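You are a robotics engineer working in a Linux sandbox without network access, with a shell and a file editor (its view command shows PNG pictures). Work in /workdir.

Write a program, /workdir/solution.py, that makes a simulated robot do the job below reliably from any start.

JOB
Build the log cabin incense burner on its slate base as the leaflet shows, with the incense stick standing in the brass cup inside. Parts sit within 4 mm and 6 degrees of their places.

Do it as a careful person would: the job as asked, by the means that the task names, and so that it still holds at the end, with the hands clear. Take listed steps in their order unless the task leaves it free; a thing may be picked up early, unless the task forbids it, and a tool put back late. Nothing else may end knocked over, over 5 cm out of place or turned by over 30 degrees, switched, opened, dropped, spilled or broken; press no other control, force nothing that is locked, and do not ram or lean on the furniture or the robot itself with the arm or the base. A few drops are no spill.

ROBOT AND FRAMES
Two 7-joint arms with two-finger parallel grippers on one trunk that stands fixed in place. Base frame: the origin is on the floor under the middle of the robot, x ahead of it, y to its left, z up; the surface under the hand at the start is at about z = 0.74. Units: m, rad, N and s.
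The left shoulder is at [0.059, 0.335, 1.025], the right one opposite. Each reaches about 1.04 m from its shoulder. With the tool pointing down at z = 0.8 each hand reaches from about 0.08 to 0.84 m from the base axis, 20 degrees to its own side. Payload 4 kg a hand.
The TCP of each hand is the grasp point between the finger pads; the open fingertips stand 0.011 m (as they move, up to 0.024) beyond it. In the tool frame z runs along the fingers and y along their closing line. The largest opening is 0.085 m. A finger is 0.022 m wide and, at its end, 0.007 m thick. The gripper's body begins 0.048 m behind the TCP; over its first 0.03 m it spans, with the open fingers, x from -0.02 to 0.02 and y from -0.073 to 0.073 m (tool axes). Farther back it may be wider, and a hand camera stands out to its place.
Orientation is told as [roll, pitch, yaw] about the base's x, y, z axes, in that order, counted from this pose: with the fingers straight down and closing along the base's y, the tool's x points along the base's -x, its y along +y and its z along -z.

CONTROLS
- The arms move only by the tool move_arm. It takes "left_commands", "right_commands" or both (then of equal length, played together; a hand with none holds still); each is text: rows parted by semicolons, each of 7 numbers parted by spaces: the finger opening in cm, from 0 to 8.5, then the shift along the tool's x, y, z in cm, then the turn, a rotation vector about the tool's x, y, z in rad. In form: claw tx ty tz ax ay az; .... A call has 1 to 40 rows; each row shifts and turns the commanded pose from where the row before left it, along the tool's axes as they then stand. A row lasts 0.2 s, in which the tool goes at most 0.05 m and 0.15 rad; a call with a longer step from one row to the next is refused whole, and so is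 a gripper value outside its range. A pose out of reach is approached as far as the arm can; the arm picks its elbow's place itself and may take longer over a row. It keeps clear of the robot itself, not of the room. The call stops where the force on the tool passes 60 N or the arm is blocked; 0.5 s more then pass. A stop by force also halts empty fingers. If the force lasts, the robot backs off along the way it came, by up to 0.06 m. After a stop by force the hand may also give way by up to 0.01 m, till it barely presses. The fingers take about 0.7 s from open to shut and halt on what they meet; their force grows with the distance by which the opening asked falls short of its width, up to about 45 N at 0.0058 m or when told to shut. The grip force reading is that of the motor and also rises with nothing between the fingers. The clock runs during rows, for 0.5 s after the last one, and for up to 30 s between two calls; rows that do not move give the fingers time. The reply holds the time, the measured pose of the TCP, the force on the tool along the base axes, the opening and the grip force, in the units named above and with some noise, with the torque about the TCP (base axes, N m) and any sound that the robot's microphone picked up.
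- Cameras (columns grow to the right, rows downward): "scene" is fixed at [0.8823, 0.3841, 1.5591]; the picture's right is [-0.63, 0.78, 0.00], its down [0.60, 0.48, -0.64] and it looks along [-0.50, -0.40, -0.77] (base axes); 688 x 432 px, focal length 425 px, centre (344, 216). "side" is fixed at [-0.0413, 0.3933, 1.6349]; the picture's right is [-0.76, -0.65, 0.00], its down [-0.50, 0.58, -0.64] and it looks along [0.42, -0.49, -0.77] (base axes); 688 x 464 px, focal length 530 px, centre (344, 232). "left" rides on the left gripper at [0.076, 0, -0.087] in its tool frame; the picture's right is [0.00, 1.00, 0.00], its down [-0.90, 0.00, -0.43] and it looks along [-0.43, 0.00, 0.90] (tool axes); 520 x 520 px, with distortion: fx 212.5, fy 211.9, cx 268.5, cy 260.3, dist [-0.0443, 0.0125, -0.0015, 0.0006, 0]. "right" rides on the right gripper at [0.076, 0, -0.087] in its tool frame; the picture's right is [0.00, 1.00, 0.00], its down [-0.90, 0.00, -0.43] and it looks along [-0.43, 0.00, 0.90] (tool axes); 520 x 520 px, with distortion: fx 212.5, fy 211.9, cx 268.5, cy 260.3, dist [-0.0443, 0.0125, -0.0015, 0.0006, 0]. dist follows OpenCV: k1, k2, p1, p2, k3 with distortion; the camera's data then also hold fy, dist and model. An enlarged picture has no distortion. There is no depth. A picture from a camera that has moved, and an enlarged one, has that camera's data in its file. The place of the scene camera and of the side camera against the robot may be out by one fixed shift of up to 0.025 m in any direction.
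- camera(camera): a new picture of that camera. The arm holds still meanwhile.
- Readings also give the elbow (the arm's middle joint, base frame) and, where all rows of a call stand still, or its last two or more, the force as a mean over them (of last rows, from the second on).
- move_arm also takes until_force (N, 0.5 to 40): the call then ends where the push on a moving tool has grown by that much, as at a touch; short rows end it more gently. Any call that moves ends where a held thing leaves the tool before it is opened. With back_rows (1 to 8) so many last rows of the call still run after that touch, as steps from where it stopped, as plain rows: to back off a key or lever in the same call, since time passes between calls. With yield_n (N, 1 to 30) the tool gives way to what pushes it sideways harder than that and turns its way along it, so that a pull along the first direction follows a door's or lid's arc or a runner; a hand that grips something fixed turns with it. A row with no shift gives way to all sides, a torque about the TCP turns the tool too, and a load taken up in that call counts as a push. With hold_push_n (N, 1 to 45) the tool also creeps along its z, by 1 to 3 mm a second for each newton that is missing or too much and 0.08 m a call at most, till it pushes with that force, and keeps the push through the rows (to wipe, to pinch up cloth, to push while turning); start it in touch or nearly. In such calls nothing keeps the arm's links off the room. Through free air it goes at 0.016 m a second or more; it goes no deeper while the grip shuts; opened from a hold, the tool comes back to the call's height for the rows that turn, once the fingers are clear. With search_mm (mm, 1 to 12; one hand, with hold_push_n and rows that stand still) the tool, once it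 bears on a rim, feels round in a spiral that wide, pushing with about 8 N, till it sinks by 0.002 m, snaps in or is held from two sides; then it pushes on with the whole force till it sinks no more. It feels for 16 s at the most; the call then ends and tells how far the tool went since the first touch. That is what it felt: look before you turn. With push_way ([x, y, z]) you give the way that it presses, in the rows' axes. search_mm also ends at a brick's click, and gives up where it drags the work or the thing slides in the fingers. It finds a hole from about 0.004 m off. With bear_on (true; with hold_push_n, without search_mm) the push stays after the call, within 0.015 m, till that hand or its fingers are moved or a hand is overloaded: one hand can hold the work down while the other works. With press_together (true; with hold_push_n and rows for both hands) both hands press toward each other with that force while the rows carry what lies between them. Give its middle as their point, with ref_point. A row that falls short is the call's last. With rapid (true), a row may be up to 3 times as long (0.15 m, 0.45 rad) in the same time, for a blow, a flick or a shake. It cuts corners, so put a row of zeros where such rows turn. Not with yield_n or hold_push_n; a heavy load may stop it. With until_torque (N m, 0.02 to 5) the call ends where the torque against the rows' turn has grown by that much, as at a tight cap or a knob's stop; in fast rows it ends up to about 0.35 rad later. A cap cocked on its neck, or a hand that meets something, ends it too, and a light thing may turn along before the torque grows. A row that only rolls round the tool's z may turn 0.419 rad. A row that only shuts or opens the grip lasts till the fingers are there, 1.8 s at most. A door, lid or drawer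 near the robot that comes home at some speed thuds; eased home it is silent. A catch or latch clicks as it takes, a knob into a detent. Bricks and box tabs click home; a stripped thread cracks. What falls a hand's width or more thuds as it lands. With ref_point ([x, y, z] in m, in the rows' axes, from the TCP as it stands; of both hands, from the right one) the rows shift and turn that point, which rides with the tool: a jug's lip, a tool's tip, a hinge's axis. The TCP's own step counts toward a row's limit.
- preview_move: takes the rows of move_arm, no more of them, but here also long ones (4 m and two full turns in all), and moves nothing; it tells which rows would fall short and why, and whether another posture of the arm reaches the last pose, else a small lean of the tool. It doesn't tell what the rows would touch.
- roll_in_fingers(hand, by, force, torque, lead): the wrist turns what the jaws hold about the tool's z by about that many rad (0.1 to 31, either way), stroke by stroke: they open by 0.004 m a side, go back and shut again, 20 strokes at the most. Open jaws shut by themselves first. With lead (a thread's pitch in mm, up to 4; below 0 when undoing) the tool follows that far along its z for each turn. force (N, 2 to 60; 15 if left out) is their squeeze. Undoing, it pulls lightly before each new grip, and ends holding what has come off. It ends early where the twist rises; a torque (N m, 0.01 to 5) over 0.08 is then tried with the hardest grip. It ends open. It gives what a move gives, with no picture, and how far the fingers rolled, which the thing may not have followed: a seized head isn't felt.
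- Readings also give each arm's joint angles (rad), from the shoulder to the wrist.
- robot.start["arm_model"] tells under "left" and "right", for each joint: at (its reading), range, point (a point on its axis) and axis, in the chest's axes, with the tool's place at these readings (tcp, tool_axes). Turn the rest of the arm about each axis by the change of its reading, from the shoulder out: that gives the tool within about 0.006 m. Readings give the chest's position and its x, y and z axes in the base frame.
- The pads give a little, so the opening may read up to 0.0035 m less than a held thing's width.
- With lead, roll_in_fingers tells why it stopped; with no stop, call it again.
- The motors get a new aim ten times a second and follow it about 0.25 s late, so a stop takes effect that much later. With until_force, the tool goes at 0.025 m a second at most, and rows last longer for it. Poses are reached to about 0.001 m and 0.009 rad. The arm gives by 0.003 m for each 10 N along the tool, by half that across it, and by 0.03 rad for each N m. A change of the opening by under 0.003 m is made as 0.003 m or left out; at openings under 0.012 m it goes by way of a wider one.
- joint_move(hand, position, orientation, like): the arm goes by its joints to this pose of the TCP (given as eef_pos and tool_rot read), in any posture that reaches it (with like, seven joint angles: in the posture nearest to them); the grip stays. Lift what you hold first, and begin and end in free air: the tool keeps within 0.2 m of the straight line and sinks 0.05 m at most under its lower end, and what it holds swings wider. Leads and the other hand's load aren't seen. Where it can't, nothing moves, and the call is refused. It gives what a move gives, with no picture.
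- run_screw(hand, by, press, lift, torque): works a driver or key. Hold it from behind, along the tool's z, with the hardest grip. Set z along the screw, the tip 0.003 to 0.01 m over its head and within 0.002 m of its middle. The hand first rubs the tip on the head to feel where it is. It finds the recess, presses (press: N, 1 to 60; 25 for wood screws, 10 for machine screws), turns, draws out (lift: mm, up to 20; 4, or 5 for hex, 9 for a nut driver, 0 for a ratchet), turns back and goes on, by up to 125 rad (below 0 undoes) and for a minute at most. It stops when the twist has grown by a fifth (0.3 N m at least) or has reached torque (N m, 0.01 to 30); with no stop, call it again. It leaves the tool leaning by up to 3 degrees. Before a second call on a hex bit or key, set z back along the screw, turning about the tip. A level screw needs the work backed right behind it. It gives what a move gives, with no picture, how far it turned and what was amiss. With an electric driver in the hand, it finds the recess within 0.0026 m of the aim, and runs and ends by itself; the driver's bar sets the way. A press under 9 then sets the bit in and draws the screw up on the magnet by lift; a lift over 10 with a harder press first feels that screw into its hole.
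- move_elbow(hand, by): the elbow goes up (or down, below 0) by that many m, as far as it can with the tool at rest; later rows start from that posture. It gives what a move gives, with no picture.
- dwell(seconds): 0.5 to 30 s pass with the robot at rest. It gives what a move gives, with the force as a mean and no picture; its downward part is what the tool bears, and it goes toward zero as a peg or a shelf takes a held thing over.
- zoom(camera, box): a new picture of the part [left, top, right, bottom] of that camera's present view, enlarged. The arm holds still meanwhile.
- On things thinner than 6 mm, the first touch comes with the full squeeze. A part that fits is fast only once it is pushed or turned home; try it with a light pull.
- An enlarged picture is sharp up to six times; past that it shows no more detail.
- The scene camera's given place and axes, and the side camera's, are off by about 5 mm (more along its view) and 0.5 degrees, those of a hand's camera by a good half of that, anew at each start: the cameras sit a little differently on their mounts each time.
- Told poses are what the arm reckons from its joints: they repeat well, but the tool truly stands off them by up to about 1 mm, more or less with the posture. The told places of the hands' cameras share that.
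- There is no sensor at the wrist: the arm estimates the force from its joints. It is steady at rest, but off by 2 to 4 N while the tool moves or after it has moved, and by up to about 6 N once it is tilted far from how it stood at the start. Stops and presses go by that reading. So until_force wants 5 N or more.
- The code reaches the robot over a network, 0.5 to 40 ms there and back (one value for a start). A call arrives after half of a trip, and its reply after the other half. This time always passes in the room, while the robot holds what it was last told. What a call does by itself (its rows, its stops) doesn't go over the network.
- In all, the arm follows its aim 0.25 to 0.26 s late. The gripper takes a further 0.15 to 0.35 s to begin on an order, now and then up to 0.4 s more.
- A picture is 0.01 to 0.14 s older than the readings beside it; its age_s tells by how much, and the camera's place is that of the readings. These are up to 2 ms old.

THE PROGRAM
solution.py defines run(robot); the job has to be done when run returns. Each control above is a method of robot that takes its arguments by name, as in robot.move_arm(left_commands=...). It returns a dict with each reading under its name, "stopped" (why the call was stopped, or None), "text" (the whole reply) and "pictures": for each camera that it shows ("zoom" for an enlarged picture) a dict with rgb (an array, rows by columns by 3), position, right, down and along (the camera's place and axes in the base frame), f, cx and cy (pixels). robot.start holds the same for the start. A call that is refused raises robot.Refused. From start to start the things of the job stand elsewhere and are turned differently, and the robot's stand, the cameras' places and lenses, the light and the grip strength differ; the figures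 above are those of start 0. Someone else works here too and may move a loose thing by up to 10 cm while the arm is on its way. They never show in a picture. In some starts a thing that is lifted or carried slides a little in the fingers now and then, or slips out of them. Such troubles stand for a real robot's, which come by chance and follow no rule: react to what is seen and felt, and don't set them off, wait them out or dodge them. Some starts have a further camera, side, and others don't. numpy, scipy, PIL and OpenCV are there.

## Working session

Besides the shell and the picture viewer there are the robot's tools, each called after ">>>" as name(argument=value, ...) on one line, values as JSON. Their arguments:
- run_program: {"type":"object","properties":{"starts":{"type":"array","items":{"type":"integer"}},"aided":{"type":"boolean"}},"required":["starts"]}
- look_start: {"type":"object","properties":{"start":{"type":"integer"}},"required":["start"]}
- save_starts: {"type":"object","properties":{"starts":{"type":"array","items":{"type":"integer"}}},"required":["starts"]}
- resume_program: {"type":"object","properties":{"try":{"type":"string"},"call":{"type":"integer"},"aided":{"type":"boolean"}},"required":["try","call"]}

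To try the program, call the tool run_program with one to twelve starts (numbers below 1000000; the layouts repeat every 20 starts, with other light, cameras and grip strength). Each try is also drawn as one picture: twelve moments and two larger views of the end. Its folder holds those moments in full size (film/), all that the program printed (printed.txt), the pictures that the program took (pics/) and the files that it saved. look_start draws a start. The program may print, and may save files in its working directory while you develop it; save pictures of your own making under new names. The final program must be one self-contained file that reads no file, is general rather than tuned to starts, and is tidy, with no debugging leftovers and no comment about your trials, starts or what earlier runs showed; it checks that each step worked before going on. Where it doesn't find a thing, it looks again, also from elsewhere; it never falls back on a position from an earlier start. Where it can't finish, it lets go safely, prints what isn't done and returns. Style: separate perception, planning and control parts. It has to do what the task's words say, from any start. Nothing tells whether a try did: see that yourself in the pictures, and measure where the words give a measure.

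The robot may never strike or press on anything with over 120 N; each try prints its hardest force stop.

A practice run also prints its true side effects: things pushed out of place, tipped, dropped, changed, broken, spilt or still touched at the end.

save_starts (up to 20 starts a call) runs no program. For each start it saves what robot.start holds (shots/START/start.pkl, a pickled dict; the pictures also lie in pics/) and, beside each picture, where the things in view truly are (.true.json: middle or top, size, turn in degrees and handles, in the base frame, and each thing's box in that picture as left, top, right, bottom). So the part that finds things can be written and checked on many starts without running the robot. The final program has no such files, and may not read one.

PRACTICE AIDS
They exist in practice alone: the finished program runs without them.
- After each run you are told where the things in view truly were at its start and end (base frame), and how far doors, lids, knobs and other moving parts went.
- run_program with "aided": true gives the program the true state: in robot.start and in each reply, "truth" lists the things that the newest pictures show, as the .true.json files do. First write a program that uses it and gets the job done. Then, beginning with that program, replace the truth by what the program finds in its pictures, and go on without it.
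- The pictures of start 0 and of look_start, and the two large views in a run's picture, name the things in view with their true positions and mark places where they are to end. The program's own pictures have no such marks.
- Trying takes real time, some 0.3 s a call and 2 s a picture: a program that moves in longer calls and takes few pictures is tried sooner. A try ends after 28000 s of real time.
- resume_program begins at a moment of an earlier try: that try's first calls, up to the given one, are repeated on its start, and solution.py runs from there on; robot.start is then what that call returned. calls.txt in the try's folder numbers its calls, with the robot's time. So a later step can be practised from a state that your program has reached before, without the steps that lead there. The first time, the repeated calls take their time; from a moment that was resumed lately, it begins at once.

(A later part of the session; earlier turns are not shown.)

```bash
cd /workdir && cat src/52_strays.py src/60_reach.py src/62_scene.py src/64_grips.py
```

```text
# ---------------------------------------------------------------------------
# Perception: parts that have fallen and may lie anyhow
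# ---------------------------------------------------------------------------

ANYHOW = np.array([0.02, 0.02, 0.01, 0.25, 0.25, 0.3])
STRAY_HEIGHT = 0.18


def surprise(picture, kind, known, table):
    """Two images: how much each pixel speaks for one more thing of this kind, and how far the known things are."""
    height, width = picture.rgb.shape[:2]
    coarse = np.stack(np.meshgrid(np.arange(0, width, 3), np.arange(0, height, 3)), -1)
    origin, rays = picture.camera[:3, 3], picture.rays(coarse.reshape(-1, 2) + 1.5)
    depth, _, material, which = cast_all(solids(known), origin, rays)
    ground = origin[:2] + rays[:, :2] * (TABLE_TOP - origin[2]) / np.minimum(rays[:, 2:], -1e-3)
    floor = (which < 0) & ((ground < table[0] + 0.006) | (ground > table[1] - 0.006)).any(1)

    def image(values):
        small = values.reshape(coarse.shape[:2]).astype(np.float32)
        return cv2.resize(small, None, fx=3, fy=3, interpolation=cv2.INTER_NEAREST)[:height, :width]

    expected = cv2.dilate(image(floor | np.isin(material, kind.solid.materials)), np.ones((4, 4)))
    odds = picture.materials(cv2.GaussianBlur(picture.rgb, (0, 0), 0.7))
    shows = odds[np.unique(kind.solid.materials)].sum(0)
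    return shows * (1 - expected) - 1.5 * (odds.sum(0) - shows), image(np.minimum(depth, 9))


class Clues:
    """How well each spot over a part of the table agrees with one more thing of a kind being there."""

    def __init__(self, pictures, kind, known, table, area):
        self.kind = kind
        self.corner = np.r_[area[0], TABLE_TOP]
        axes = [np.arange(*ends, CELL) for ends in zip(self.corner, np.r_[area[1], TABLE_TOP + STRAY_HEIGHT])]
        grid = np.stack(np.meshgrid(*axes, indexing="ij"), -1).reshape(len(axes[0]), -1, 3)
        total, views = np.full(grid.shape[:2], -0.3), np.full(grid.shape[:2], 0.6)
        for picture in pictures:
            worth, depth = surprise(picture, kind, known, table)
            pixels = picture.project(grid)
            in_front = np.linalg.norm(grid - picture.camera[:3, 3], axis=2) < picture.sample(pixels, depth) + CELL
            seen = picture.holds(pixels) * in_front * picture.sample(pixels, picture.clear_of_hand())
            total += seen * picture.sample(pixels, worth)
            views += seen
        self.worth = (total / views).reshape([len(axis) for axis in axes])
        self.random = np.random.default_rng(0)
        points = self.random.uniform(kind.solid.low, kind.solid.high, (6000, 3))
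        self.probes = points[kind.solid.clearance(points) < -0.5 * MM][:90] - kind.solid.middle

    def scores(self, middles, rotations):
        cells = (middles[:, None] + self.probes @ rotations.transpose(0, 2, 1) - self.corner) / CELL
        return ndimage.map_coordinates(self.worth, cells.transpose(2, 0, 1), order=1, cval=-1.5).mean(1)

    def guesses(self, rest, tilt, most):
        """The likeliest poses that are tilted from this rest by about `tilt` at most."""
        hot = np.argwhere(self.worth > max(0.15, 0.35 * self.worth.max())) * CELL + self.corner
        if not len(hot):
            return []
        random, count = self.random, 4000
        rotations = (turn(random.uniform(-tilt, tilt, (count, 3)) * [1, 1, 0])
                     @ turn(random.uniform(-np.pi, np.pi, (count, 1)) * UP) @ rest[:3, :3])
        middles = random.choice(hot, count) - np.einsum("nij,nj->ni", rotations, random.choice(self.probes, count))
        best = np.argsort(-self.scores(middles, rotations))[:70]
        middles, rotations = middles[best], rotations[best]
        scores = self.scores(middles, rotations)
        for size in np.geomspace(0.008, 0.0012, 120):
            steps = random.normal(0, size, (len(best), 6)) * (random.random((len(best), 6)) < 0.5)
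            turns = steps[:, 3:] / self.kind.solid.radius * [tilt > 0, tilt > 0, 1]
            moved, turned = middles + steps[:, :3], turn(turns) @ rotations
            new = self.scores(moved, turned)
            better = new > scores
            middles[better], rotations[better], scores[better] = moved[better], turned[better], new[better]
        chosen = []
        for k in np.argsort(-scores):
            if len(chosen) == most or scores[k] < max(0.5 * scores.max(), 0.0):
                break
            T = pose(middles[k], rotations[k]) @ pose(-self.kind.solid.middle)
            if all(self.kind.mismatch(T, other) > 0.006 for other in chosen):
                chosen.append(T)
        return chosen


def settled(kind, T, score):
    """A find at this pose; one that all but rests on the table is set right on it."""
    middle = apply(T, kind.solid.middle)
    for (number, rest), S in itertools.product(enumerate(kind.rests), kind.symmetries):
        R = (T @ S @ inverse(rest))[:3, :3]
        if R[2, 2] > 0.95:
            level = pose(rotation=turn(np.arctan2(R[1, 0] - R[0, 1], R[0, 0] + R[1, 1]) * UP)) @ rest
            level = shifted(level, np.r_[(middle - apply(level, kind.solid.middle))[:2], TABLE_TOP])
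            if kind.mismatch(level, T) < 0.0035:
                return Find(kind, level, score, number)
    return Find(kind, T, score, None)


def refit(pictures, kind, T, known, reaches=(9, 4, 2)):
    """Fits a part from this pose on, free to move and turn in all ways."""
    frame = pose(apply(T, kind.solid.middle))
    return fit_shape(best_views(pictures, kind, T, 4), kind.shape, T, solids(known), frame, ANYHOW, reaches)


def search_stray(pictures, kind, known, table, area):
    """The best find of one more part of this kind, however it lies, or None."""
    def ranked(poses, reaches):
        fits = [refit(pictures, kind, T, known, reaches) for T in poses]
        fits = [fit for fit in fits if not any(clash(Find(kind, fit.pose), find) for find in known)]
        return sorted(fits, key=lambda fit: -fit.score)

    clues = Clues(pictures, kind, known, table, area)
    guesses = [T for rest in kind.rests for tilt in (0.0, 0.9) for T in clues.guesses(rest, tilt, 5)]
    best = ranked([fit.pose for fit in ranked(guesses, (9, 4, 2.5))[:6]], (5, 2.5, 1.5))
    return settled(kind, best[0].pose, best[0].score) if best else None


# ---------------------------------------------------------------------------
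# Planning: what an arm can reach
# ---------------------------------------------------------------------------

FINGERS_DOWN = np.diag([-1.0, 1.0, -1.0])
NEAREST, FARTHEST = 0.275, 0.722
MOST_TWIST = 2.8


def tool_rotation(heading, lean=(0, 0, 0)):
    """Fingers down with the camera's side towards `heading`, then leant by a turn vector."""
    return turn(lean) @ turn((heading - np.pi) * UP) @ FINGERS_DOWN


def heading_and_lean(T):
    axis = np.cross(-UP, T[:3, 2])
    lean = unit(axis) * np.arctan2(np.linalg.norm(axis), -T[2, 2])
    x = turn(-lean) @ T[:3, 0]
    return np.arctan2(x[1], x[0]), lean


class Reach:
    """An elbow-up model of one arm; its methods take one tool pose or a stack of them."""

    def __init__(self, start, side):
        model = start["arm_model"][side]
        shoulder, elbow, wrist = np.array(model["point"])[[1, 3, 5]]
        self.shoulder = np.array(start["chest position"]) + shoulder @ np.array(start["chest axes"])
        self.upper, self.fore = np.linalg.norm(elbow - shoulder), np.linalg.norm(wrist - elbow)
        self.hand = np.linalg.norm(model["tcp"] - wrist)
        self.twist_sign = -np.sign(model["axis"][6][2])

    def wrist(self, T):
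        return T[..., :3, 3] - self.hand * T[..., :3, 2] - self.shoulder

    def bearing(self, T):
        wrist = self.wrist(T)
        return np.arctan2(wrist[..., 1], wrist[..., 0])

    def posture(self, T):
        """The wrist's distance from the shoulder, its bend and its twist."""
        wrist, x, z = self.wrist(T), T[..., :3, 0], T[..., :3, 2]
        span = np.linalg.norm(wrist, axis=-1)
        out = unit(wrist)
        up = unit(UP - out * out[..., 2:])
        cosine = np.clip((span ** 2 + self.fore ** 2 - self.upper ** 2) / (2 * span * self.fore), -1, 1)[..., None]
        forearm = cosine * out - np.sqrt(1 - cosine ** 2) * up
        hinge = unit(np.cross(forearm, z))
        bend = np.arccos(np.clip((forearm * z).sum(-1), -1, 1))
        bend = np.where((hinge * np.cross(UP, out)).sum(-1) > 0, bend, -bend)
        return span, bend, np.arctan2(-(x * hinge).sum(-1), (x * np.cross(z, hinge)).sum(-1))

    def strain(self, T):
        """Zero for an easy pose, rising towards the joints' ends, infinite beyond them."""
        span, bend, twist = self.posture(T)
        margins = np.array([(FARTHEST - span) / 0.04, (span - NEAREST) / 0.06, (bend - 0.25) / 0.35,
                            (1.95 - bend) / 0.2, (MOST_TWIST - np.abs(twist)) / 0.6])
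        return np.where(margins.min(0) < 0, np.inf, 1.5 * (np.maximum(1 - margins, 0) ** 2).sum(0))

    def pulled_in(self, T):
        """The pose moved level, towards or away from the shoulder, till the wrist is within reach."""
        wrist = self.wrist(T)
        level = np.hypot(*wrist[:2])
        limits = np.sqrt(np.maximum(np.array([NEAREST + 0.01, FARTHEST - 0.003]) ** 2 - wrist[2] ** 2, 0.2 ** 2))
        return shifted(T, np.r_[wrist[:2], 0] * (np.clip(level, *limits) / level - 1))

    def sweep(self, start, twist, goal):
        """Poses from start, where the wrist has this twist, to goal, turning the way the wrist can."""
        (heading0, lean0), (heading1, lean1) = heading_and_lean(start), heading_and_lean(goal)
        about_right = self.bearing(goal) - self.bearing(start) - (self.posture(goal)[2] - twist)
        swing = about_right + wrap(heading1 - heading0 - about_right)
        count = int(max(distance(start, goal) / 0.046, np.hypot(swing, np.linalg.norm(lean1 - lean0)) / 0.14)) + 1
        return [pose(start[:3, 3] + s * (goal[:3, 3] - start[:3, 3]),
                     tool_rotation(heading0 + s * swing, lean0 + s * (lean1 - lean0)))
                for s in np.linspace(0, 1, count + 1)]


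# ---------------------------------------------------------------------------
# Planning: the leaflet's steps and the state of the table
# ---------------------------------------------------------------------------

SEATED = 0.0035


class Slot:
    """A part's place on the base, and the offset from which it is let down (mm, degrees)."""

    def __init__(self, kind, x, y, z, turned=0, entry=(0, 0, 20)):
        self.kind = kind
        self.place = pose(np.array([x, y, z]) * MM) @ about("z", turned)
        self.entry = np.array(entry) * MM


def course(number):
    height = SLATE_TOP + number * COURSE
    if number % 2:
        return [Slot(SHORT_LOG, x, 0, height, 90) for x in both(SHORT_WALL)]
    return [Slot(LONG_LOG, 0, y, height) for y in both(LONG_WALL)]


STEPS = [[Slot(STICK, 0, 0, 18.5, entry=(0, 0, 15))],
         course(1), course(2), course(3), course(4),
         [Slot(DOORWAY, 0, -80.7, SLATE_TOP, entry=(0, -3, 12))],
         [Slot(GABLE, x, 0, SLATE_TOP + 4 * COURSE, 90) for x in both(SHORT_WALL)],
         [Slot(ROOF, 0, 0, 76.0, entry=(0, 0, 22))],
         [Slot(CHIMNEY, 0, 0, 76.0 + 78)]]
SLOTS = [slot for step in STEPS for slot in step]


class Scene:
    """What is believed to stand where."""

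    def __init__(self):
        self.table = WORK_AREA
        self.base = None
        self.built = []
        self.loose = []

    def cabin(self):
        """The base and what is built on it, as one rigid shape."""
        return BASE.shape + [(slot.kind.solid, slot.place) for slot in self.built]

    def finds(self, without=()):
        cabin = [] if self.base is None else [Find(BASE, self.base)]
        cabin += [Find(slot.kind, self.base @ slot.place) for slot in self.built]
        return cabin + [find for find in self.loose if not any(find is other for other in without)]

    def cloud(self, without=()):
        return np.vstack([np.empty((0, 3))] + [apply(find.pose, find.kind.skin) for find in self.finds(without)])

    def add(self, find):
        """Notes a find: as built if it sits in a slot, else as loose."""
        for slot in SLOTS:
            if slot.kind is find.kind and find.kind.mismatch(self.base @ slot.place, find.pose) < SEATED:
                return self.built.append(slot) if slot not in self.built else None
        return self.loose.append(find)

    def remove(self, find):
        self.loose = [other for other in self.loose if other is not find]

    def missing(self):
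        """The kinds of which a part is not accounted for."""
        kinds = [thing.kind for thing in self.built + self.loose]
        return [kind for kind in PARTS if kinds.count(kind) < kind.count]

    def open_slots(self):
        """The empty slots of the first step that is not done."""
        steps = ([slot for slot in step if slot not in self.built] for step in STEPS)
        return next((step for step in steps if step), [])

    def exposed(self):
        """The built parts that nothing holds down or hides."""
        def covered(slot):
            roofed = any(other.kind is ROOF for other in self.built) and slot.kind in (STICK, GABLE, *LOGS)
            return roofed or slot.kind in LOGS and any(
                other.kind in (GABLE, *LOGS) and other.place[2, 3] > slot.place[2, 3] + 0.005 for other in self.built)
        return [slot for slot in self.built if not covered(slot)]

    def in_the_way(self):
        """The loose parts that lie on the base or lean on the cabin, the highest first."""
        def over_base(find):
            flat = apply(inverse(self.base) @ find.pose, find.kind.skin)[:, :2]
            return ((flat > BASE.solid.low[:2]) & (flat < BASE.solid.high[:2])).all(1).any()
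        strays = [find for find in self.loose if find.rest is None and over_base(find)]
        return sorted(strays, key=lambda find: -apply(find.pose, find.kind.solid.middle)[2])


# ---------------------------------------------------------------------------
# Planning: ways to hold a part, and the room that the hand needs
# ---------------------------------------------------------------------------

# For an upright part: where the pads take it (mm), their turn from closing along y, the width
# there, and how far below that point the fingers may reach.
GRIP_SPOTS = {STICK: ((0, 0, 22), 0, 14, 9), SHORT_LOG: ((0, 0, 0), 0, 26, 8.5), LONG_LOG: ((0, 0, 0), 0, 26, 8.5),
              DOORWAY: ((0, 4, 46), 90, 37.8, 12), GABLE: ((0, 0, 40), 0, 26, 13), ROOF: ((0, 0, 68), 0, 32, 10),
              CHIMNEY: ((0, 0, 20), 0, 32, 12)}
LEANS = (0, 12, -12, 24, -24, 36)
SIDE_LEANS = (0, 5, -5, 10, -10, 16, -16)

# For a part that lies anyhow: where it can be pinched (mm), along which of its axes, and the width there.
PINCHES = {STICK: [((0, 0, 21), "y", 14), ((0, 0, 15), "z", 30)],
           SHORT_LOG: [((x, 0, 0), axis, 26) for x in (0, 22, 68) for axis in "yz"],
           LONG_LOG: [((x, 0, 0), axis, 26) for x in (0, 22, 42, 88) for axis in "yz"],
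           DOORWAY: [((0, 10.8, 40), "x", 37.8), ((0, 0, 8), "x", 44), ((0, 10.8, 40), "y", 8.1), ((0, 0, 8), "y", 30)],
           GABLE: [((0, 0, 40), "y", 26), ((0, 0, 14), "y", 26), ((48, 0, 20), "y", 26), ((0, 0, 31.5), "z", 63)],
           ROOF: [((0, 0, 68), "y", 32), ((0, 0, 84), "x", 14)],
           CHIMNEY: [((0, 0, 17), "y", 32), ((0, 0, 17), "z", 34)]}
# Where on the pad the pinch falls (mm from its middle line and from its tip), and what that costs.
PAD_SPOTS = ((0, 8.5, 0.0), (0, 4.5, 0.8), (7.5, 3.2, 1.5), (-7.5, 3.2, 1.5))
RELEASE_ROOM = 0.008

Load = collections.namedtuple("Load", "kind held width")
Grip = collections.namedtuple("Grip", "load take slack cost")


def clear_of_part(kind, tool, width):
    return hand_solid(round(width + 8)).clearance(apply(inverse(tool), kind.skin)).min() > 1.5 * MM


@functools.cache
def upright_grips(kind):
    """Grips from the part's top. `take` is the tool's pose in the part's frame before the fingers shut;
    where the tool leans sideways, they need more slack and the part aligns itself as they shut."""
    spot, heading, width, depth = GRIP_SPOTS[kind]
    side_leans = np.radians(SIDE_LEANS if kind in (GABLE, *LOGS) else (0,))
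    grips = []
    for flip, lean in itertools.product((0, 180) if kind.folds == 1 else (0,), np.radians(LEANS)):
        pads = pose(np.array(spot) * MM, tool_rotation(np.radians(heading + flip)) @ turn((0, lean, 0)))
        behind = pose((0, 0, (depth - 11 * abs(np.sin(lean))) / np.cos(lean) * MM - fingertip(width * MM)))
        if clear_of_part(kind, pads @ behind, width):
            load = Load(kind, inverse(pads @ behind), width * MM)
            for S, side in itertools.product(kind.symmetries, side_leans):
                cost = (lean / (0.3 if lean > 0 else 0.16)) ** 2 + (side / 0.08) ** 2
                take = S @ pads @ pose(rotation=turn((side, 0, 0))) @ behind
                grips.append(Grip(load, take, (0.05 if kind is GABLE else 0.01) * abs(side), cost))
    return grips


@functools.cache
def any_grips(kind):
    """Grips from all round the part."""
    grips = []
    closing = {"x": about("z", 90), "y": np.eye(4), "z": about("x", 90)}
    for (spot, axis, width), flip, degrees, (aside, beyond, cost) in itertools.product(
            PINCHES[kind], (0, 180), range(0, 360, 10), PAD_SPOTS):
        pads = pose(np.array(spot) * MM) @ closing[axis] @ about("y", degrees) @ about("z", flip)
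        tool = pads @ pose((aside * MM, 0, beyond * MM - fingertip(width * MM)))
        if clear_of_part(kind, tool, width):
            load = Load(kind, inverse(tool), width * MM)
            lever = abs(spot[0]) / 50
            grips += [Grip(load, S @ tool, 0.0, cost + lever) for S in kind.symmetries]
    return grips


def room(solid, T, cloud, enough=0.03):
    """How far a solid at this pose stays from the points, up to what is enough."""
    points = apply(inverse(T), cloud)
    near = ((points > solid.low - enough) & (points < solid.high + enough)).all(1)
    return float(solid.clearance(points[near]).min(initial=enough))


def lowest(solid, T):
    """How high over the table the solid's lowest point is."""
    return (T[..., 2, :3] @ solid.points.T).min(-1) + T[..., 2, 3] - TABLE_TOP


def backed(T, rise):
    """The tool drawn back from a grip by this height, with the fingers staying in their planes."""
    way = UP - T[:3, 1] * T[2, 1]
    return shifted(T, rise * way / max(way[2], 0.5))


def crowding(T, opening, cloud):
    """What it costs that the hand comes near to things at this pose and on its way there."""
    hand = hand_solid(round(opening / MM))
    gap = 0.007 if lowest(hand, T) > 2 * MM else 0.0
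    for rise in (0, 0.02, 0.045):
        if gap > 0.8 * MM:
            gap = min(gap, room(hand, backed(T, rise), cloud, 0.007))
    return 6 * (1 - gap / 0.007) ** 2 if gap > 0.8 * MM else np.inf
```

```bash
cd /workdir && cat src/66_plan.py src/68_paths.py src/70_control.py
```

```text
# ---------------------------------------------------------------------------
# Planning: where to take a part and where to put it
# ---------------------------------------------------------------------------

STEEP_ENOUGH = -0.6
Pick = collections.namedtuple("Pick", "arm part grip opening cost")
Seat = collections.namedtuple("Seat", "slot place cost")


def pose_costs(arm, poses):
    """How awkward a stack of tool poses is for the arm; those where it came to grief before cost more."""
    raised = poses.copy()
    raised[:, 2, 3] += 0.025
    across = np.maximum(-arm.sign * poses[:, 1, 3] - 0.1, 0)
    cost = np.maximum(arm.reach.strain(poses), arm.reach.strain(raised)) + (across / 0.2) ** 2
    cost += 0.15 * np.abs(arm.reach.posture(poses)[2] - arm.twist)
    for T in arm.setbacks:
        cost += 2 * (np.abs(poses - T) < [0.15, 0.15, 0.15, 0.02]).all((1, 2))
    return np.where(poses[:, 2, 2] < STEEP_ENOUGH, cost, np.inf)


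def cheapest(costs, surcharge):
    """The index and total of the option that costs least with its surcharge, which is slow to reckon."""
    best, least = None, np.inf
    for k in np.argsort(costs):
        if costs[k] >= least:
            break
        total = costs[k] + surcharge(k, least - costs[k])
        if total < least:
            best, least = k, total
    return best, least


def plan_pick(scene, arms, parts, grips, onward):
    """The easiest way to take one of the parts, or None. `onward(arm, load)` prices what follows."""
    takes = np.array([grip.take for grip in grips])
    options = list(itertools.product(arms, parts, grips))
    costs = []
    for arm, part in itertools.product(arms, parts):
        poses = part.pose @ takes
        leaning = 0 if part.rest == 0 else (1 + poses[:, 2, 2]) * 4
        costs.append(pose_costs(arm, poses) + [grip.cost for grip in grips] + leaning + 0.6 * arm.parked)
    clouds = {id(part): scene.cloud([part]) for part in parts}
    further, openings = {}, {}

    def surcharge(k, budget):
        arm, part, grip = options[k]
        key = arm, id(grip.load)
        if key not in further:
            further[key] = onward(arm, grip.load)
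        if further[key] >= budget:
            return np.inf
        choices = [(grip.load.width + grip.slack + spare, penalty) for spare, penalty in ((0.014, 0.0), (0.008, 0.4))]
        cost, openings[k] = min((penalty + crowding(part.pose @ grip.take, opening, clouds[id(part)]), opening)
                                for opening, penalty in choices)
        return further[key] + cost

    best, cost = cheapest(np.concatenate(costs), surcharge)
    return None if best is None else Pick(*options[best], openings[best], cost)


def plan_seat(scene, arm, load, slots, cloud):
    """The easiest way to put the load into one of the slots; its cost is infinite if there is none."""
    options = [(slot, slot.place @ S) for slot in slots for S in load.kind.symmetries]
    poses = scene.base @ np.array([place for _, place in options]) @ inverse(load.held)
    best, cost = cheapest(pose_costs(arm, poses), lambda k, _: crowding(poses[k], load.width + RELEASE_ROOM, cloud))
    return Seat(*options[best or 0], cost)


def lies(load, rests):
    """The poses (with their rest's number) in which the load can be set down, the hand staying off the table."""
    options = [(number, load.kind.rests[number] @ S) for number in rests for S in load.kind.symmetries]
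    poses = pose(TABLE_TOP * UP) @ np.array([lie for _, lie in options]) @ inverse(load.held)
    hand = hand_solid(round((load.width + RELEASE_ROOM) / MM))
    good = (poses[:, 2, 2] < STEEP_ENOUGH) & (lowest(hand, poses) > 2 * MM)
    return [(*options[k], 4 * (1 + poses[k, 2, 2])) for k in sorted(np.flatnonzero(good), key=lambda k: poses[k, 2, 2])]


def plan_landing(scene, arm, load):
    """A find that tells where on the free table to set the load down, upright if that can be; or None."""
    kind, cloud = load.kind, scene.cloud()
    inner = scene.table + [[0.05], [-0.05]]
    spots = itertools.product(np.arange(inner[0, 0], 0.72, 0.03), np.arange(-0.45, 0.46, 0.03), range(0, 360, 30))
    spots = np.array([pose((x, y, TABLE_TOP)) @ about("z", heading) for x, y, heading in spots])
    for number, lie, _ in lies(load, [0])[:1] + lies(load, range(1, len(kind.rests)))[:2]:
        places = spots @ lie
        poses = places @ inverse(load.held)
        corners = places[:, :2, :3] @ kind.hull.points.T + places[:, :2, 3:]
        on_table = (corners.min(2) > inner[0]).all(1) & (corners.max(2) < inner[1]).all(1)
        costs = (pose_costs(arm, poses) + 4 * np.linalg.norm(poses[:, :2, 3] - arm.tool[:2, 3], axis=1)
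                 + 6 * np.linalg.norm(poses[:, :2, 3] - [0.45, 0], axis=1))
        if number and kind not in LOGS:
            costs += 2 * np.abs(poses[:, :2, 1] @ arm.tool[:2, 1])

        def surcharge(k, budget):
            gap = room(kind.hull, places[k], cloud, 0.05)
            cost = 60 * (0.05 - gap) if gap > 0.02 else np.inf
            return cost + crowding(poses[k], load.width + 2 * RELEASE_ROOM, cloud) if cost < budget else np.inf

        best, _ = cheapest(np.where(on_table, costs, np.inf), surcharge)
        if best is not None:
            return Find(kind, places[best], 1.0, number)
    return None


ROLL_OPENING = 0.036
QUARTER_ROLL = 0.0215


def plan_roll(scene, arms, log):
    """An arm, and its tool's poses before and after, to roll a log a quarter turn under the fingertips; or None."""
    middle, cloud = apply(log.pose, log.kind.solid.middle), scene.cloud([log])
    across = np.cross(UP, log.pose[:3, 0])
    height = 0.013 - 0.002 + fingertip(ROLL_OPENING)
    options, costs = [], []
    for arm, way, facing in itertools.product(arms, (across, -across), (across, -across)):
        start = pose(middle + height * UP - 0.004 * way, tool_rotation(np.arctan2(facing[1], facing[0])))
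        end, rolled = shifted(start, 0.035 * way), shifted(log.pose, QUARTER_ROLL * way)
        ends = apply(rolled, log.kind.hull.points)[:, :2] + 0.025 * way[:2]
        gap = room(log.kind.hull, shifted(rolled, 0.003 * way), cloud)
        if gap > 0.002 and ((ends > scene.table[0]) & (ends < scene.table[1])).all():
            options.append((arm, start, end))
            costs.append(pose_costs(arm, np.array([start, end])).max() + 0.6 * arm.parked + 200 * (0.03 - gap)
                         + max(crowding(T, ROLL_OPENING, cloud) for T in (start, end)))
    return options[np.argmin(costs)] if np.isfinite(costs).any() else None


# ---------------------------------------------------------------------------
# Planning: paths
# ---------------------------------------------------------------------------

CARRY_HEIGHT = 0.112


def view_pose(arm, spot, height, twist, lean=0.0):
    """A tool pose that puts the camera at this height over a spot, as near as the arm can."""
    bearing = np.arctan2(*(np.asarray(spot)[:2] - arm.reach.shoulder[:2])[::-1])
    R = tool_rotation(bearing - twist, lean * np.array([np.sin(bearing), -np.cos(bearing), 0]))
    camera = np.r_[spot[0], spot[1], TABLE_TOP + height]
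    return arm.reach.pulled_in(pose(camera - R @ arm.eye.mount[:3, 3], R))


def lifted(reach, T, height, bodies):
    """The pose raised till hand and load are this high over the table, and kept within reach."""
    low = min(lowest(solid, T @ local) for solid, local in bodies)
    return reach.pulled_in(shifted(T, max(height - low, 0) * UP))


def route(arm, goal, cloud):
    """A path up from where the tool is, over all that stands on the table, to a pose above the goal; or None."""
    bodies = [(hand_solid(round(max(arm.opening, arm.gap) / MM)), np.eye(4))]
    if arm.load:
        bodies.append((arm.load.kind.solid, arm.load.held))
    sweep = arm.reach.sweep(arm.tool, arm.twist, goal)
    best, widest = None, 0.0
    for height in CARRY_HEIGHT + np.array([0, 0.025, 0.05, 0.08, 0.12, 0.17]):
        path = [lifted(arm.reach, T, height, bodies) for T in sweep]
        gap = min(room(solid, T @ local, cloud) for T in path for solid, local in bodies)
        if gap > widest + 0.003:
            best, widest = path, gap
        if gap > 0.018:
            break
    if best and best[0][2, 3] - arm.tool[2, 3] > 0.035:
        best.insert(0, arm.reach.pulled_in(shifted(arm.tool, 0.03 * UP)))
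    return best


# ---------------------------------------------------------------------------
# Control: the arms with their grippers and cameras
# ---------------------------------------------------------------------------

WIDE_OPEN = 0.085
MOST_ROWS = 40
ROW_SHIFT, ROW_TURN = 0.049, 0.147


class Trouble(Exception):
    """A step did not go as planned; things round `spot` may not be as believed."""

    def __init__(self, what, spot):
        super().__init__(what)
        self.spot = np.array(spot[:2])


class Stuck(Exception):
    """The job cannot be finished."""


class Arm:
    def __init__(self, robot, side):
        self.robot, self.side = robot, side
        self.sign = 1 if side == "left" else -1
        self.reach = Reach(robot.start, side)
        self.opening = WIDE_OPEN
        self.load = None
        self.parked = True
        self.setbacks = []
        self.read(robot.start)
        self.eye = Eye(robot.start["pictures"][side], self.tool)

    def read(self, reply):
        def reading(name):
            return reply[f"{self.side}_{name}"]
        self.tool = pose(reading("eef_pos"), Rotation.from_euler("xyz", reading("tool_rot")).as_matrix() @ FINGERS_DOWN)
        self.gap, self.squeeze = reading("finger_gap"), reading("grasp_force")
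        self.force = np.array(reading("ft_force"))
        self.twist = self.reach.twist_sign * reading("joint angles")[6]
        self.stopped = reply["stopped"]

    def rows(self, path, pace=1.0):
        rows, last = [], self.tool
        for T in path:
            count = int(max(distance(last, T) / ROW_SHIFT, angle(last, T) / ROW_TURN) / pace) + 1
            poses = [between(last, T, k / count) for k in range(count + 1)]
            for a, b in itertools.pairwise(poses):
                step = inverse(a) @ b
                rows.append(np.r_[100 * step[:3, 3], turn_vector(step[:3, :3])])
            last = T
        return rows

    def text(self, rows):
        return ";".join(" ".join(f"{v:.4f}" for v in (100 * self.opening, *row)) for row in rows)

    def send(self, rows, **options):
        try:
            self.read(self.robot.move_arm(**{f"{self.side}_commands": self.text(rows)}, **options))
        except self.robot.Refused as refusal:
            raise Trouble(f"a move was refused: {refusal}", self.tool[:3, 3]) from refusal
        if self.load and self.gap < self.load.width - 0.0042:
            kind, self.load = self.load.kind, None
            raise Trouble(f"the {kind.name} slipped out of the fingers", self.tool[:3, 3])

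    def move(self, path, pace=1.0, settle=0, **options):
        """Follows the poses; tells whether the tool got to the last one."""
        for first in range(0, len(path), MOST_ROWS):
            leg = path[first:first + MOST_ROWS]
            rows = self.rows(leg, pace) + [np.zeros(6)] * settle
            for row in range(0, len(rows), MOST_ROWS):
                self.send(rows[row:row + MOST_ROWS], **options)
                if self.stopped:
                    return False
            if distance(self.tool, leg[-1]) > 0.012 or angle(self.tool, leg[-1]) > 0.06:
                return False
        return True

    def go(self, path, **options):
        """Follows the poses, or raises Trouble."""
        if not self.move(path, **options):
            self.setbacks.append(path[-1])
            raise Trouble(f"the {self.side} hand did not get to where it was sent", self.tool[:3, 3])

    def set_fingers(self, opening):
        self.opening = opening
        self.send([np.zeros(6)])

    def grasp(self, load):
        self.set_fingers(load.width - 0.006)
        if abs(self.gap - load.width) > 0.004:
            self.set_fingers(min(max(self.gap, load.width) + RELEASE_ROOM, WIDE_OPEN))
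            raise Trouble(f"the fingers did not take the {load.kind.name}", self.tool[:3, 3])
        self.load = load

    def release(self):
        load, self.load = self.load, None
        self.set_fingers(load.width + RELEASE_ROOM)

    def back_off(self, settle=0):
        self.move([self.reach.pulled_in(backed(self.tool, rise)) for rise in (0.015, 0.04, 0.07)], settle=settle)

    def look(self, points=None, margin=0.0):
        """A picture of the points with this much room round them; without points, the whole view."""
        lens = self.eye.lens
        size = min(lens["rgb"].shape[:2])
        middle, half = np.full(2, size / 2), size / 2
        if points is not None:
            local = apply(inverse(self.tool @ self.eye.mount), points)
            depth = np.maximum(local[:, 2:], 0.02)
            flat = np.vstack([(local[:, :2] + s * margin) / depth for s in (-1, 1)])
            flat *= 1 + lens["dist"][0] * np.minimum((flat ** 2).sum(1, keepdims=True), 1.5)
            pixels = np.clip(flat * lens["f"] + [lens["cx"], lens["cy"]], 0, size)
            half = np.clip(np.ptp(pixels, axis=0).max() / 2, size / 10, size / 2)
            middle = np.clip((pixels.min(0) + pixels.max(0)) / 2, half, size - half)
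        corner, side = (middle - half).astype(int).tolist(), int(2 * half)
        reply = self.robot.zoom(camera=self.side, box=[*corner, corner[0] + side, corner[1] + side])
        return Picture(reply["pictures"]["zoom"], self.eye, self.gap)


class Crew:
    """Both arms: one works while the other waits at its side of the table."""

    def __init__(self, robot, scene):
        self.scene = scene
        self.arms = [Arm(robot, "right"), Arm(robot, "left")]
        self.arms[1].parked = False

    def travel(self, arm, goal, settle=2):
        path = route(arm, goal, self.scene.cloud())
        if path is None:
            arm.setbacks.append(goal)
            raise Trouble(f"the {arm.side} hand has no clear way", goal[:3, 3])
        arm.go(path, settle=settle)

    def park(self, arm):
        self.travel(arm, view_pose(arm, (0.42, 0.63 * arm.sign), 0.4, np.clip(arm.twist, -1.2, 1.2)), settle=0)
        arm.parked = True

    def use(self, arm):
        for other in self.arms:
            if other is not arm and not other.parked:
                self.park(other)
        arm.parked = False
        return arm

    def arm_for(self, spot):
        return self.use(min(self.arms, key=lambda arm: -arm.sign * spot[1] + 0.12 * arm.parked))
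```

```bash
cd /workdir && cat src/75_lookout.py src/80_job.py
```

```text
# ---------------------------------------------------------------------------
# Looking: keeps the scene up to date with the hands' cameras
# ---------------------------------------------------------------------------

SURVEY_HEIGHT, REVIEW_HEIGHT, CLOSE_HEIGHT = 0.43, 0.31, 0.24
REVIEW_REACH = 0.26
SURE, LIKELY, DOUBTFUL = 0.8, 0.55, 0.3
CABIN_DOUBT = np.array([0.01, 0.01, 0.0008, 0.002, 0.002, 0.1])
ASKEW = np.array([0.003, 0.003, 0.0012, 0.03, 0.03, 0.06])
SEAT_PLAY = np.array([0.0008, 0.0008, 0.0003, 0.003, 0.003, 0.02])
LOOSE_IN_HAND = np.array([0.008, 0.0006, 0.008, 0.02, 0.2, 0.02])
FAST_IN_HAND = np.array([0.001, 0.0004, 0.0007, 0.006, 0.012, 0.01])
SLIDES = [(x, 0, z, 0, a, 0) for x, z, a in ((0.014, 0, 0), (-0.014, 0, 0), (0, 0.01, 0), (0, 0, 0.2), (0, 0, -0.2))]


def fit_with_retries(picture, kind, guess, others, frame, doubt, reaches, steps):
    """Fits a part; unless that is convincing, also from guesses moved by these steps in `frame`."""
    best = fit_shape([picture], kind.shape, guess, others, frame, doubt, reaches)
    for step in steps if best.score < 0.87 else ():
        moved = frame @ nudged(np.eye(4), np.array(step, float)) @ inverse(frame) @ guess
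        fit = fit_shape([picture], kind.shape, moved, others, frame, doubt, reaches)
        if fit.score > best.score + 0.08:
            best = fit
    return best


class Lookout:
    def __init__(self, crew, scene):
        self.crew, self.scene = crew, scene

    def view(self, arm, spot, height, twist=0.0, lean=0.0, points=None):
        arm.opening = WIDE_OPEN
        self.crew.travel(arm, view_pose(arm, spot, height, twist, lean))
        return arm.look(points, 0.02)

    def calibrate(self, arm):
        """Finds the base, and from several views of it the error of the camera's mount."""
        twist = np.sign(arm.twist)
        for x, y in ((0.45, 0.08), (0.55, -0.02), (0.45, 0.25), (0.45, 0.08)):
            first = self.view(arm, (x, y * arm.sign), SURVEY_HEIGHT, 1.8 * twist)
            arm.eye.white, arm.eye.error = table_colour(first), np.zeros(6)
            for base in search([first], Volume([first], WORK_AREA), [BASE]):
                self.scene.base = base.pose
                corners = apply(base.pose, BASE.hull.points)
                close = [self.view(arm, base.pose[:2, 3], CLOSE_HEIGHT, share * twist, lean, corners)
                         for share, lean in ((1.9, 0.0), (-1.5, 0.0), (0.0, 0.3))]
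                fit = fit_shape([first, *close], BASE.shape, base.pose, eye=arm.eye, reaches=(14, 7, 3, 1.5, 1.2))
                if fit.score > SURE:
                    self.scene.base = fit.pose
                    return first
        raise Stuck("the slate base was not found")

    def survey(self):
        """Finds the table's edges and all that stands on it."""
        scene, pictures = self.scene, []
        for arm in self.crew.arms:
            self.crew.use(arm)
            pictures.append(self.calibrate(arm))
            pictures += [self.view(arm, (x, y * arm.sign), SURVEY_HEIGHT, lean=lean)
                         for x, y, lean in ((0.68, 0.1, 0.25), (0.68, 0.4, 0.2), (0.44, 0.42, 0.0))]
        volume = Volume(pictures, WORK_AREA)
        scene.table = volume.table_outline()
        volume.keep_to(scene.table)
        scene.loose = search(pictures, volume, (LEAFLET, *PARTS), scene.finds())

    def look_over(self, spot=None):
        """Looks closely round a spot, and then all over the table as long as a part is missing."""
        spots = [np.array(p) for p in itertools.product((0.38, 0.62), (0, 0.26, -0.26, 0.5, -0.5))]
        if spot is not None:
            self.review(spot)
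            spots.sort(key=lambda other: np.linalg.norm(other - spot))
        for other in spots:
            if self.scene.missing():
                self.review(other)

    def review(self, spot):
        """Makes sure of everything near a spot, from four sides."""
        scene, arm = self.scene, self.crew.arm_for(spot)
        out = unit(spot - arm.reach.shoulder[:2])
        pictures = []
        for ahead, aside in ((-0.04, 0.0), (0.05, 0.12), (0.14, 0.0), (0.05, -0.12)):
            place = spot + ahead * out + aside * out[::-1] * [-1, 1]
            if route(arm, view_pose(arm, place, REVIEW_HEIGHT, 0.0), scene.cloud()):
                pictures.append(self.view(arm, place, REVIEW_HEIGHT))
        if not pictures:
            return
        area = np.array([spot - REVIEW_REACH, spot + REVIEW_REACH])

        def near(T):
            return np.linalg.norm(T[:2, 3] - spot) < REVIEW_REACH - 0.04

        if near(scene.base):
            self.find_cabin(pictures, area)
        self.find_missing(pictures, area)
        for find in [find for find in scene.loose if find.kind in PARTS and near(find.pose)]:
            scene.remove(find)
            self.find_again(pictures, area, find)
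        for slot in scene.exposed() if near(scene.base) else ():
            scene.built.remove(slot)
            self.find_again(pictures, area, Find(slot.kind, scene.base @ slot.place))
        self.find_missing(pictures, area)

    def find_cabin(self, pictures, area):
        scene = self.scene

        def fitted(guess):
            return fit_shape(best_views(pictures, BASE, guess, 4), scene.cabin(), guess, reaches=(10, 4, 2))

        fit = fitted(scene.base)
        if fit.score < LIKELY:
            fit = max([fit, *map(fitted, Volume(pictures, area).matches(BASE, 8))], key=lambda fit: fit.score)
        if fit.score > DOUBTFUL:
            scene.base = fit.pose

    def find_missing(self, pictures, area):
        for kind in self.scene.missing():
            find = search_stray(pictures, kind, self.scene.finds(), self.scene.table, area)
            if find and find.score > LIKELY:
                self.scene.add(find)

    def find_again(self, pictures, area, old):
        """Notes a part anew: where it was, or where it is seen better."""
        scene = self.scene
        fit = refit(pictures, old.kind, old.pose, scene.finds(), (5, 2.5, 1.5))
        if fit.seen < 10:
            return scene.add(old)
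        best = settled(old.kind, fit.pose, fit.score)
        if fit.score < SURE + 0.05:
            stray = search_stray(pictures, old.kind, scene.finds(), scene.table, area)
            if stray and stray.score > max(LIKELY, fit.score + 0.05):
                best = stray
        return scene.add(best) if best.score > DOUBTFUL else None

    def sight(self, arm, part):
        """A loose part as the arm's camera sees it now."""
        scene, kind = self.scene, part.kind
        picture = arm.look(apply(part.pose, kind.hull.points), 0.02)
        frame = pose(apply(part.pose, kind.solid.middle))
        steps = [np.r_[shift * part.pose[:3, 0], 0, 0, 0] for shift in (0.015, -0.015)] if kind in LOGS else ()
        fit = fit_with_retries(picture, kind, part.pose, solids(scene.finds([part])), frame,
                               ASKEW if part.rest is None else ON_TABLE, (7, 3, 1.2), steps)
        if fit.score < min(0.6, 0.75 * part.score):
            raise Trouble(f"the {kind.name} is not where it was", frame[:3, 3])
        scene.remove(part)
        scene.loose.append(part._replace(pose=fit.pose))
        return scene.loose[-1]

    def sight_load(self, arm):
        """Sees where the part sits in the hand; tells whether it was made out."""
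        kind, others = arm.load.kind, solids(self.scene.finds())
        picture = arm.look(apply(arm.tool @ arm.load.held, kind.hull.points), 0.015)
        arm.tool = tool = picture.tool
        believed = tool @ arm.load.held
        fit = fit_with_retries(picture, kind, believed, others, tool, LOOSE_IN_HAND, (8, 3, 1.2), SLIDES)
        fast = fit_shape([picture], kind.shape, believed, others, tool, FAST_IN_HAND, (2.5, 1.2))
        if fit.score < fast.score + 0.03:
            fit = fast
        if fit.score > 0.5:
            arm.load = arm.load._replace(held=inverse(tool) @ fit.pose)
        return fit.score > 0.5

    def sight_cabin(self, arm, others=()):
        """Sees where the cabin stands, as far as it shows; gives the picture."""
        scene = self.scene
        picture = arm.look(apply(scene.base, BASE.hull.points), 0.03)
        load = [(arm.load.kind.solid, arm.tool @ arm.load.held)] if arm.load else []
        fit = fit_shape([picture], scene.cabin(), scene.base, [*solids(scene.loose), *load, *others],
                        doubt=CABIN_DOUBT, reaches=(6, 2.5, 1.2))
        if fit.seen > 40 and fit.score < 0.45:
            raise Trouble("the cabin is not where it was", scene.base[:3, 3])
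        if fit.score > LIKELY and fit.doubt[:2].max() < 0.5 * MM:
            scene.base = fit.pose
        return picture

    def sits(self, picture, slot):
        """Whether a built part shows in its slot; one that is hidden passes."""
        T = self.scene.base @ slot.place
        others = [find for find in self.scene.finds() if find.kind is not slot.kind or distance(find.pose, T) > MM]
        seated = fit_shape([picture], slot.kind.shape, T, solids(others), doubt=SEAT_PLAY, reaches=(2.5, 1.2))
        free = refit([picture], slot.kind, T, others)
        astray = free.score > seated.score + 0.05 and slot.kind.mismatch(free.pose, T) > SEATED
        return seated.seen < 10 or seated.score > LIKELY and not astray


# ---------------------------------------------------------------------------
# The job
# ---------------------------------------------------------------------------

TOUCH = 8.0
MOST_SETBACKS = 24


class Builder:
    def __init__(self, robot):
        self.scene = Scene()
        self.crew = Crew(robot, self.scene)
        self.lookout = Lookout(self.crew, self.scene)

    def pick(self, plan):
        arm, part, grip = self.crew.use(plan.arm), plan.part, plan.grip
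        arm.opening = plan.opening
        self.crew.travel(arm, backed(part.pose @ grip.take, 0.06))
        part = self.lookout.sight(arm, part)
        top = apply(part.pose, part.kind.hull.points)[:, 2].max() - TABLE_TOP
        rise = top + 0.008 - lowest(hand_solid(round(plan.opening / MM)), part.pose @ grip.take)
        arm.go([backed(part.pose @ grip.take, rise)], settle=2)
        part = self.lookout.sight(arm, part)
        take = part.pose @ grip.take
        arm.go([backed(take, rise - 0.004), take], until_force=TOUCH)
        arm.grasp(grip.load)
        self.scene.remove(part)
        if not self.lookout.sight_load(arm):
            arm.release()
            arm.setbacks.append(take)
            raise Trouble(f"the {part.kind.name} does not sit in the fingers as it should", take[:3, 3])
        return arm

    def aim(self, arm, slots):
        """Looks at the load and the cabin, and plans how to bring them together."""
        if not self.lookout.sight_load(arm):
            arm.send([np.zeros(6)])
            raise Trouble(f"the {arm.load.kind.name} has shifted in the fingers", arm.tool[:3, 3])
        self.lookout.sight_cabin(arm)
        return self.seat_for(arm, slots)

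    def seat_for(self, arm, slots):
        seat = plan_seat(self.scene, arm, arm.load, slots, self.scene.cloud())
        if np.isinf(seat.cost):
            raise Trouble(f"the {arm.load.kind.name} cannot be put in as it is held", arm.tool[:3, 3])
        return seat

    def put_in(self, arm, slots):
        """Brings the load to one of the slots, lets it down and checks that it sits."""
        scene, kind = self.scene, arm.load.kind

        def tool_at(offset):
            return scene.base @ shifted(seat.place, offset) @ inverse(arm.load.held)

        seat = self.seat_for(arm, slots)
        slot = seat.slot
        self.crew.travel(arm, tool_at(slot.entry + 0.02 * UP))
        seat = self.aim(arm, [slot])
        arm.go([tool_at(slot.entry + 0.01 * UP), tool_at(slot.entry)], settle=2)
        for push in (TOUCH, TOUCH, 1.6 * TOUCH):
            seat = self.aim(arm, [slot])
            home = tool_at(-0.0005 * UP)
            arm.move([tool_at((slot.entry[2] - 0.003) * UP), home], until_force=push, settle=1)
            if distance(arm.tool, home) < 0.0035:
                break
            arm.go([backed(arm.tool, 0.004), tool_at(slot.entry)], settle=2)
        else:
            arm.setbacks.append(home)
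            raise Trouble(f"the {kind.name} does not go into its place", home[:3, 3])
        arm.release()
        arm.back_off(settle=2)
        picture = self.lookout.sight_cabin(arm, [(kind.solid, scene.base @ slot.place)])
        scene.built.append(slot)
        if not self.lookout.sits(picture, slot):
            raise Trouble(f"the {kind.name} may not sit right", home[:3, 3])

    def put_down(self, arm):
        """Sets the load down on a free place of the table; gives that spot."""
        kind = arm.load.kind
        landing = plan_landing(self.scene, arm, arm.load)
        if landing is None:
            raise Stuck(f"there is no place to put the {kind.name} down")
        self.crew.travel(arm, landing.pose @ inverse(arm.load.held))
        sure = self.lookout.sight_load(arm)
        down = landing.pose @ inverse(arm.load.held)
        arm.go([shifted(down, (0.015 if sure else 0.05) * UP)])
        arm.move([shifted(down, -0.002 * UP)], until_force=6.0)
        arm.release()
        self.scene.add(landing)
        arm.back_off()
        return landing.pose[:2, 3]

    def roll(self, log, arm, start, end):
        """Rolls a log a quarter turn under the fingertips; gives the spot."""
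        self.crew.use(arm)
        arm.opening = ROLL_OPENING
        self.crew.travel(arm, backed(start, 0.06))
        seen = self.lookout.sight(arm, log)
        moved = seen.pose @ inverse(log.pose)
        arm.go([backed(moved @ start, 0.012)])
        arm.move([moved @ start, moved @ end], until_force=25.0)
        arm.back_off()
        self.scene.remove(seen)
        return log.pose[:2, 3]

    def fetch(self, parts, slots):
        """Moves one of the parts straight into one of the slots; tells whether there was a way."""
        scene, cloud = self.scene, self.scene.cloud(parts)
        plan = plan_pick(scene, self.crew.arms, parts, upright_grips(slots[0].kind),
                         lambda arm, load: plan_seat(scene, arm, load, slots, cloud).cost)
        if plan is None:
            return False
        if plan.part.kind is ROOF:
            self.look_before_roofing(plan, slots[0])
        self.put_in(self.pick(plan), slots)
        return True

    def look_before_roofing(self, plan, slot):
        """The roof will hide the cabin, so it is measured and checked beforehand, from the same pose."""
        scene, arm = self.scene, self.crew.use(plan.arm)
        seat = plan_seat(scene, arm, plan.grip.load, [slot], scene.cloud([plan.part]))
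        arm.opening = WIDE_OPEN
        self.crew.travel(arm, scene.base @ shifted(seat.place, 0.03 * UP) @ inverse(plan.grip.load.held))
        picture = self.lookout.sight_cabin(arm)
        if not self.checked and not all(self.lookout.sits(picture, slot) for slot in scene.exposed()):
            self.checked = True
            raise Trouble("a part may not sit right", scene.base[:3, 3])

    def rearrange(self, parts):
        """Brings a part into a better position on the table; gives the spot where it then is."""
        scene, arms = self.scene, self.crew.arms

        def relay(part, rests):
            return plan_pick(scene, arms, [part], any_grips(part.kind),
                             lambda arm, load: min((cost for _, _, cost in lies(load, rests)), default=np.inf))

        for part in parts:
            plan = relay(part, [0])
            if plan is None and part.kind in LOGS and part.rest is not None:
                rolling = plan_roll(scene, arms, part)
                if rolling:
                    return self.roll(part, *rolling)
            plan = plan or relay(part, range(1, len(part.kind.rests)))
            if plan:
                return self.put_down(self.pick(plan))
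        raise Stuck(f"there is no way to take the {parts[0].kind.name}")

    def advance(self, slots):
        """Takes the next step towards filling the slots; gives a spot that needs a new look, if any."""
        kind = slots[0].kind
        parts = self.scene.in_the_way()[:1] or [find for find in self.scene.loose if find.kind is kind]
        if not parts:
            raise Stuck(f"the {kind.name} was not found")
        if parts[0].kind is kind and self.fetch(parts, slots):
            return None
        return self.rearrange(parts)

    def build(self):
        self.checked = False
        self.lookout.survey()
        self.lookout.look_over()
        setbacks, spot = 0, None
        while setbacks < MOST_SETBACKS:
            try:
                for arm in self.crew.arms:
                    if arm.load:
                        self.lookout.look_over(self.put_down(arm))
                if spot is not None:
                    self.lookout.look_over(spot)
                slots = self.scene.open_slots()
                if not slots:
                    return
                spot = self.advance(slots)
            except Trouble as trouble:
                print(f"{trouble}; looking again")
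                spot = trouble.spot
                for arm in self.crew.arms:
                    if not arm.parked and not arm.load:
                        arm.back_off()
            setbacks += spot is not None
        raise Stuck("too much has gone wrong")

    def finish(self):
        for arm in self.crew.arms:
            if not arm.parked:
                self.crew.park(arm)


def run(robot):
    builder = Builder(robot)
    try:
        builder.build()
    except Stuck as reason:
        print(f"stopped: {reason}")
    builder.finish()
    left = [slot.kind.name for slot in SLOTS if slot not in builder.scene.built]
    print(f"not done: {', '.join(left)}" if left else "the cabin is built")
```

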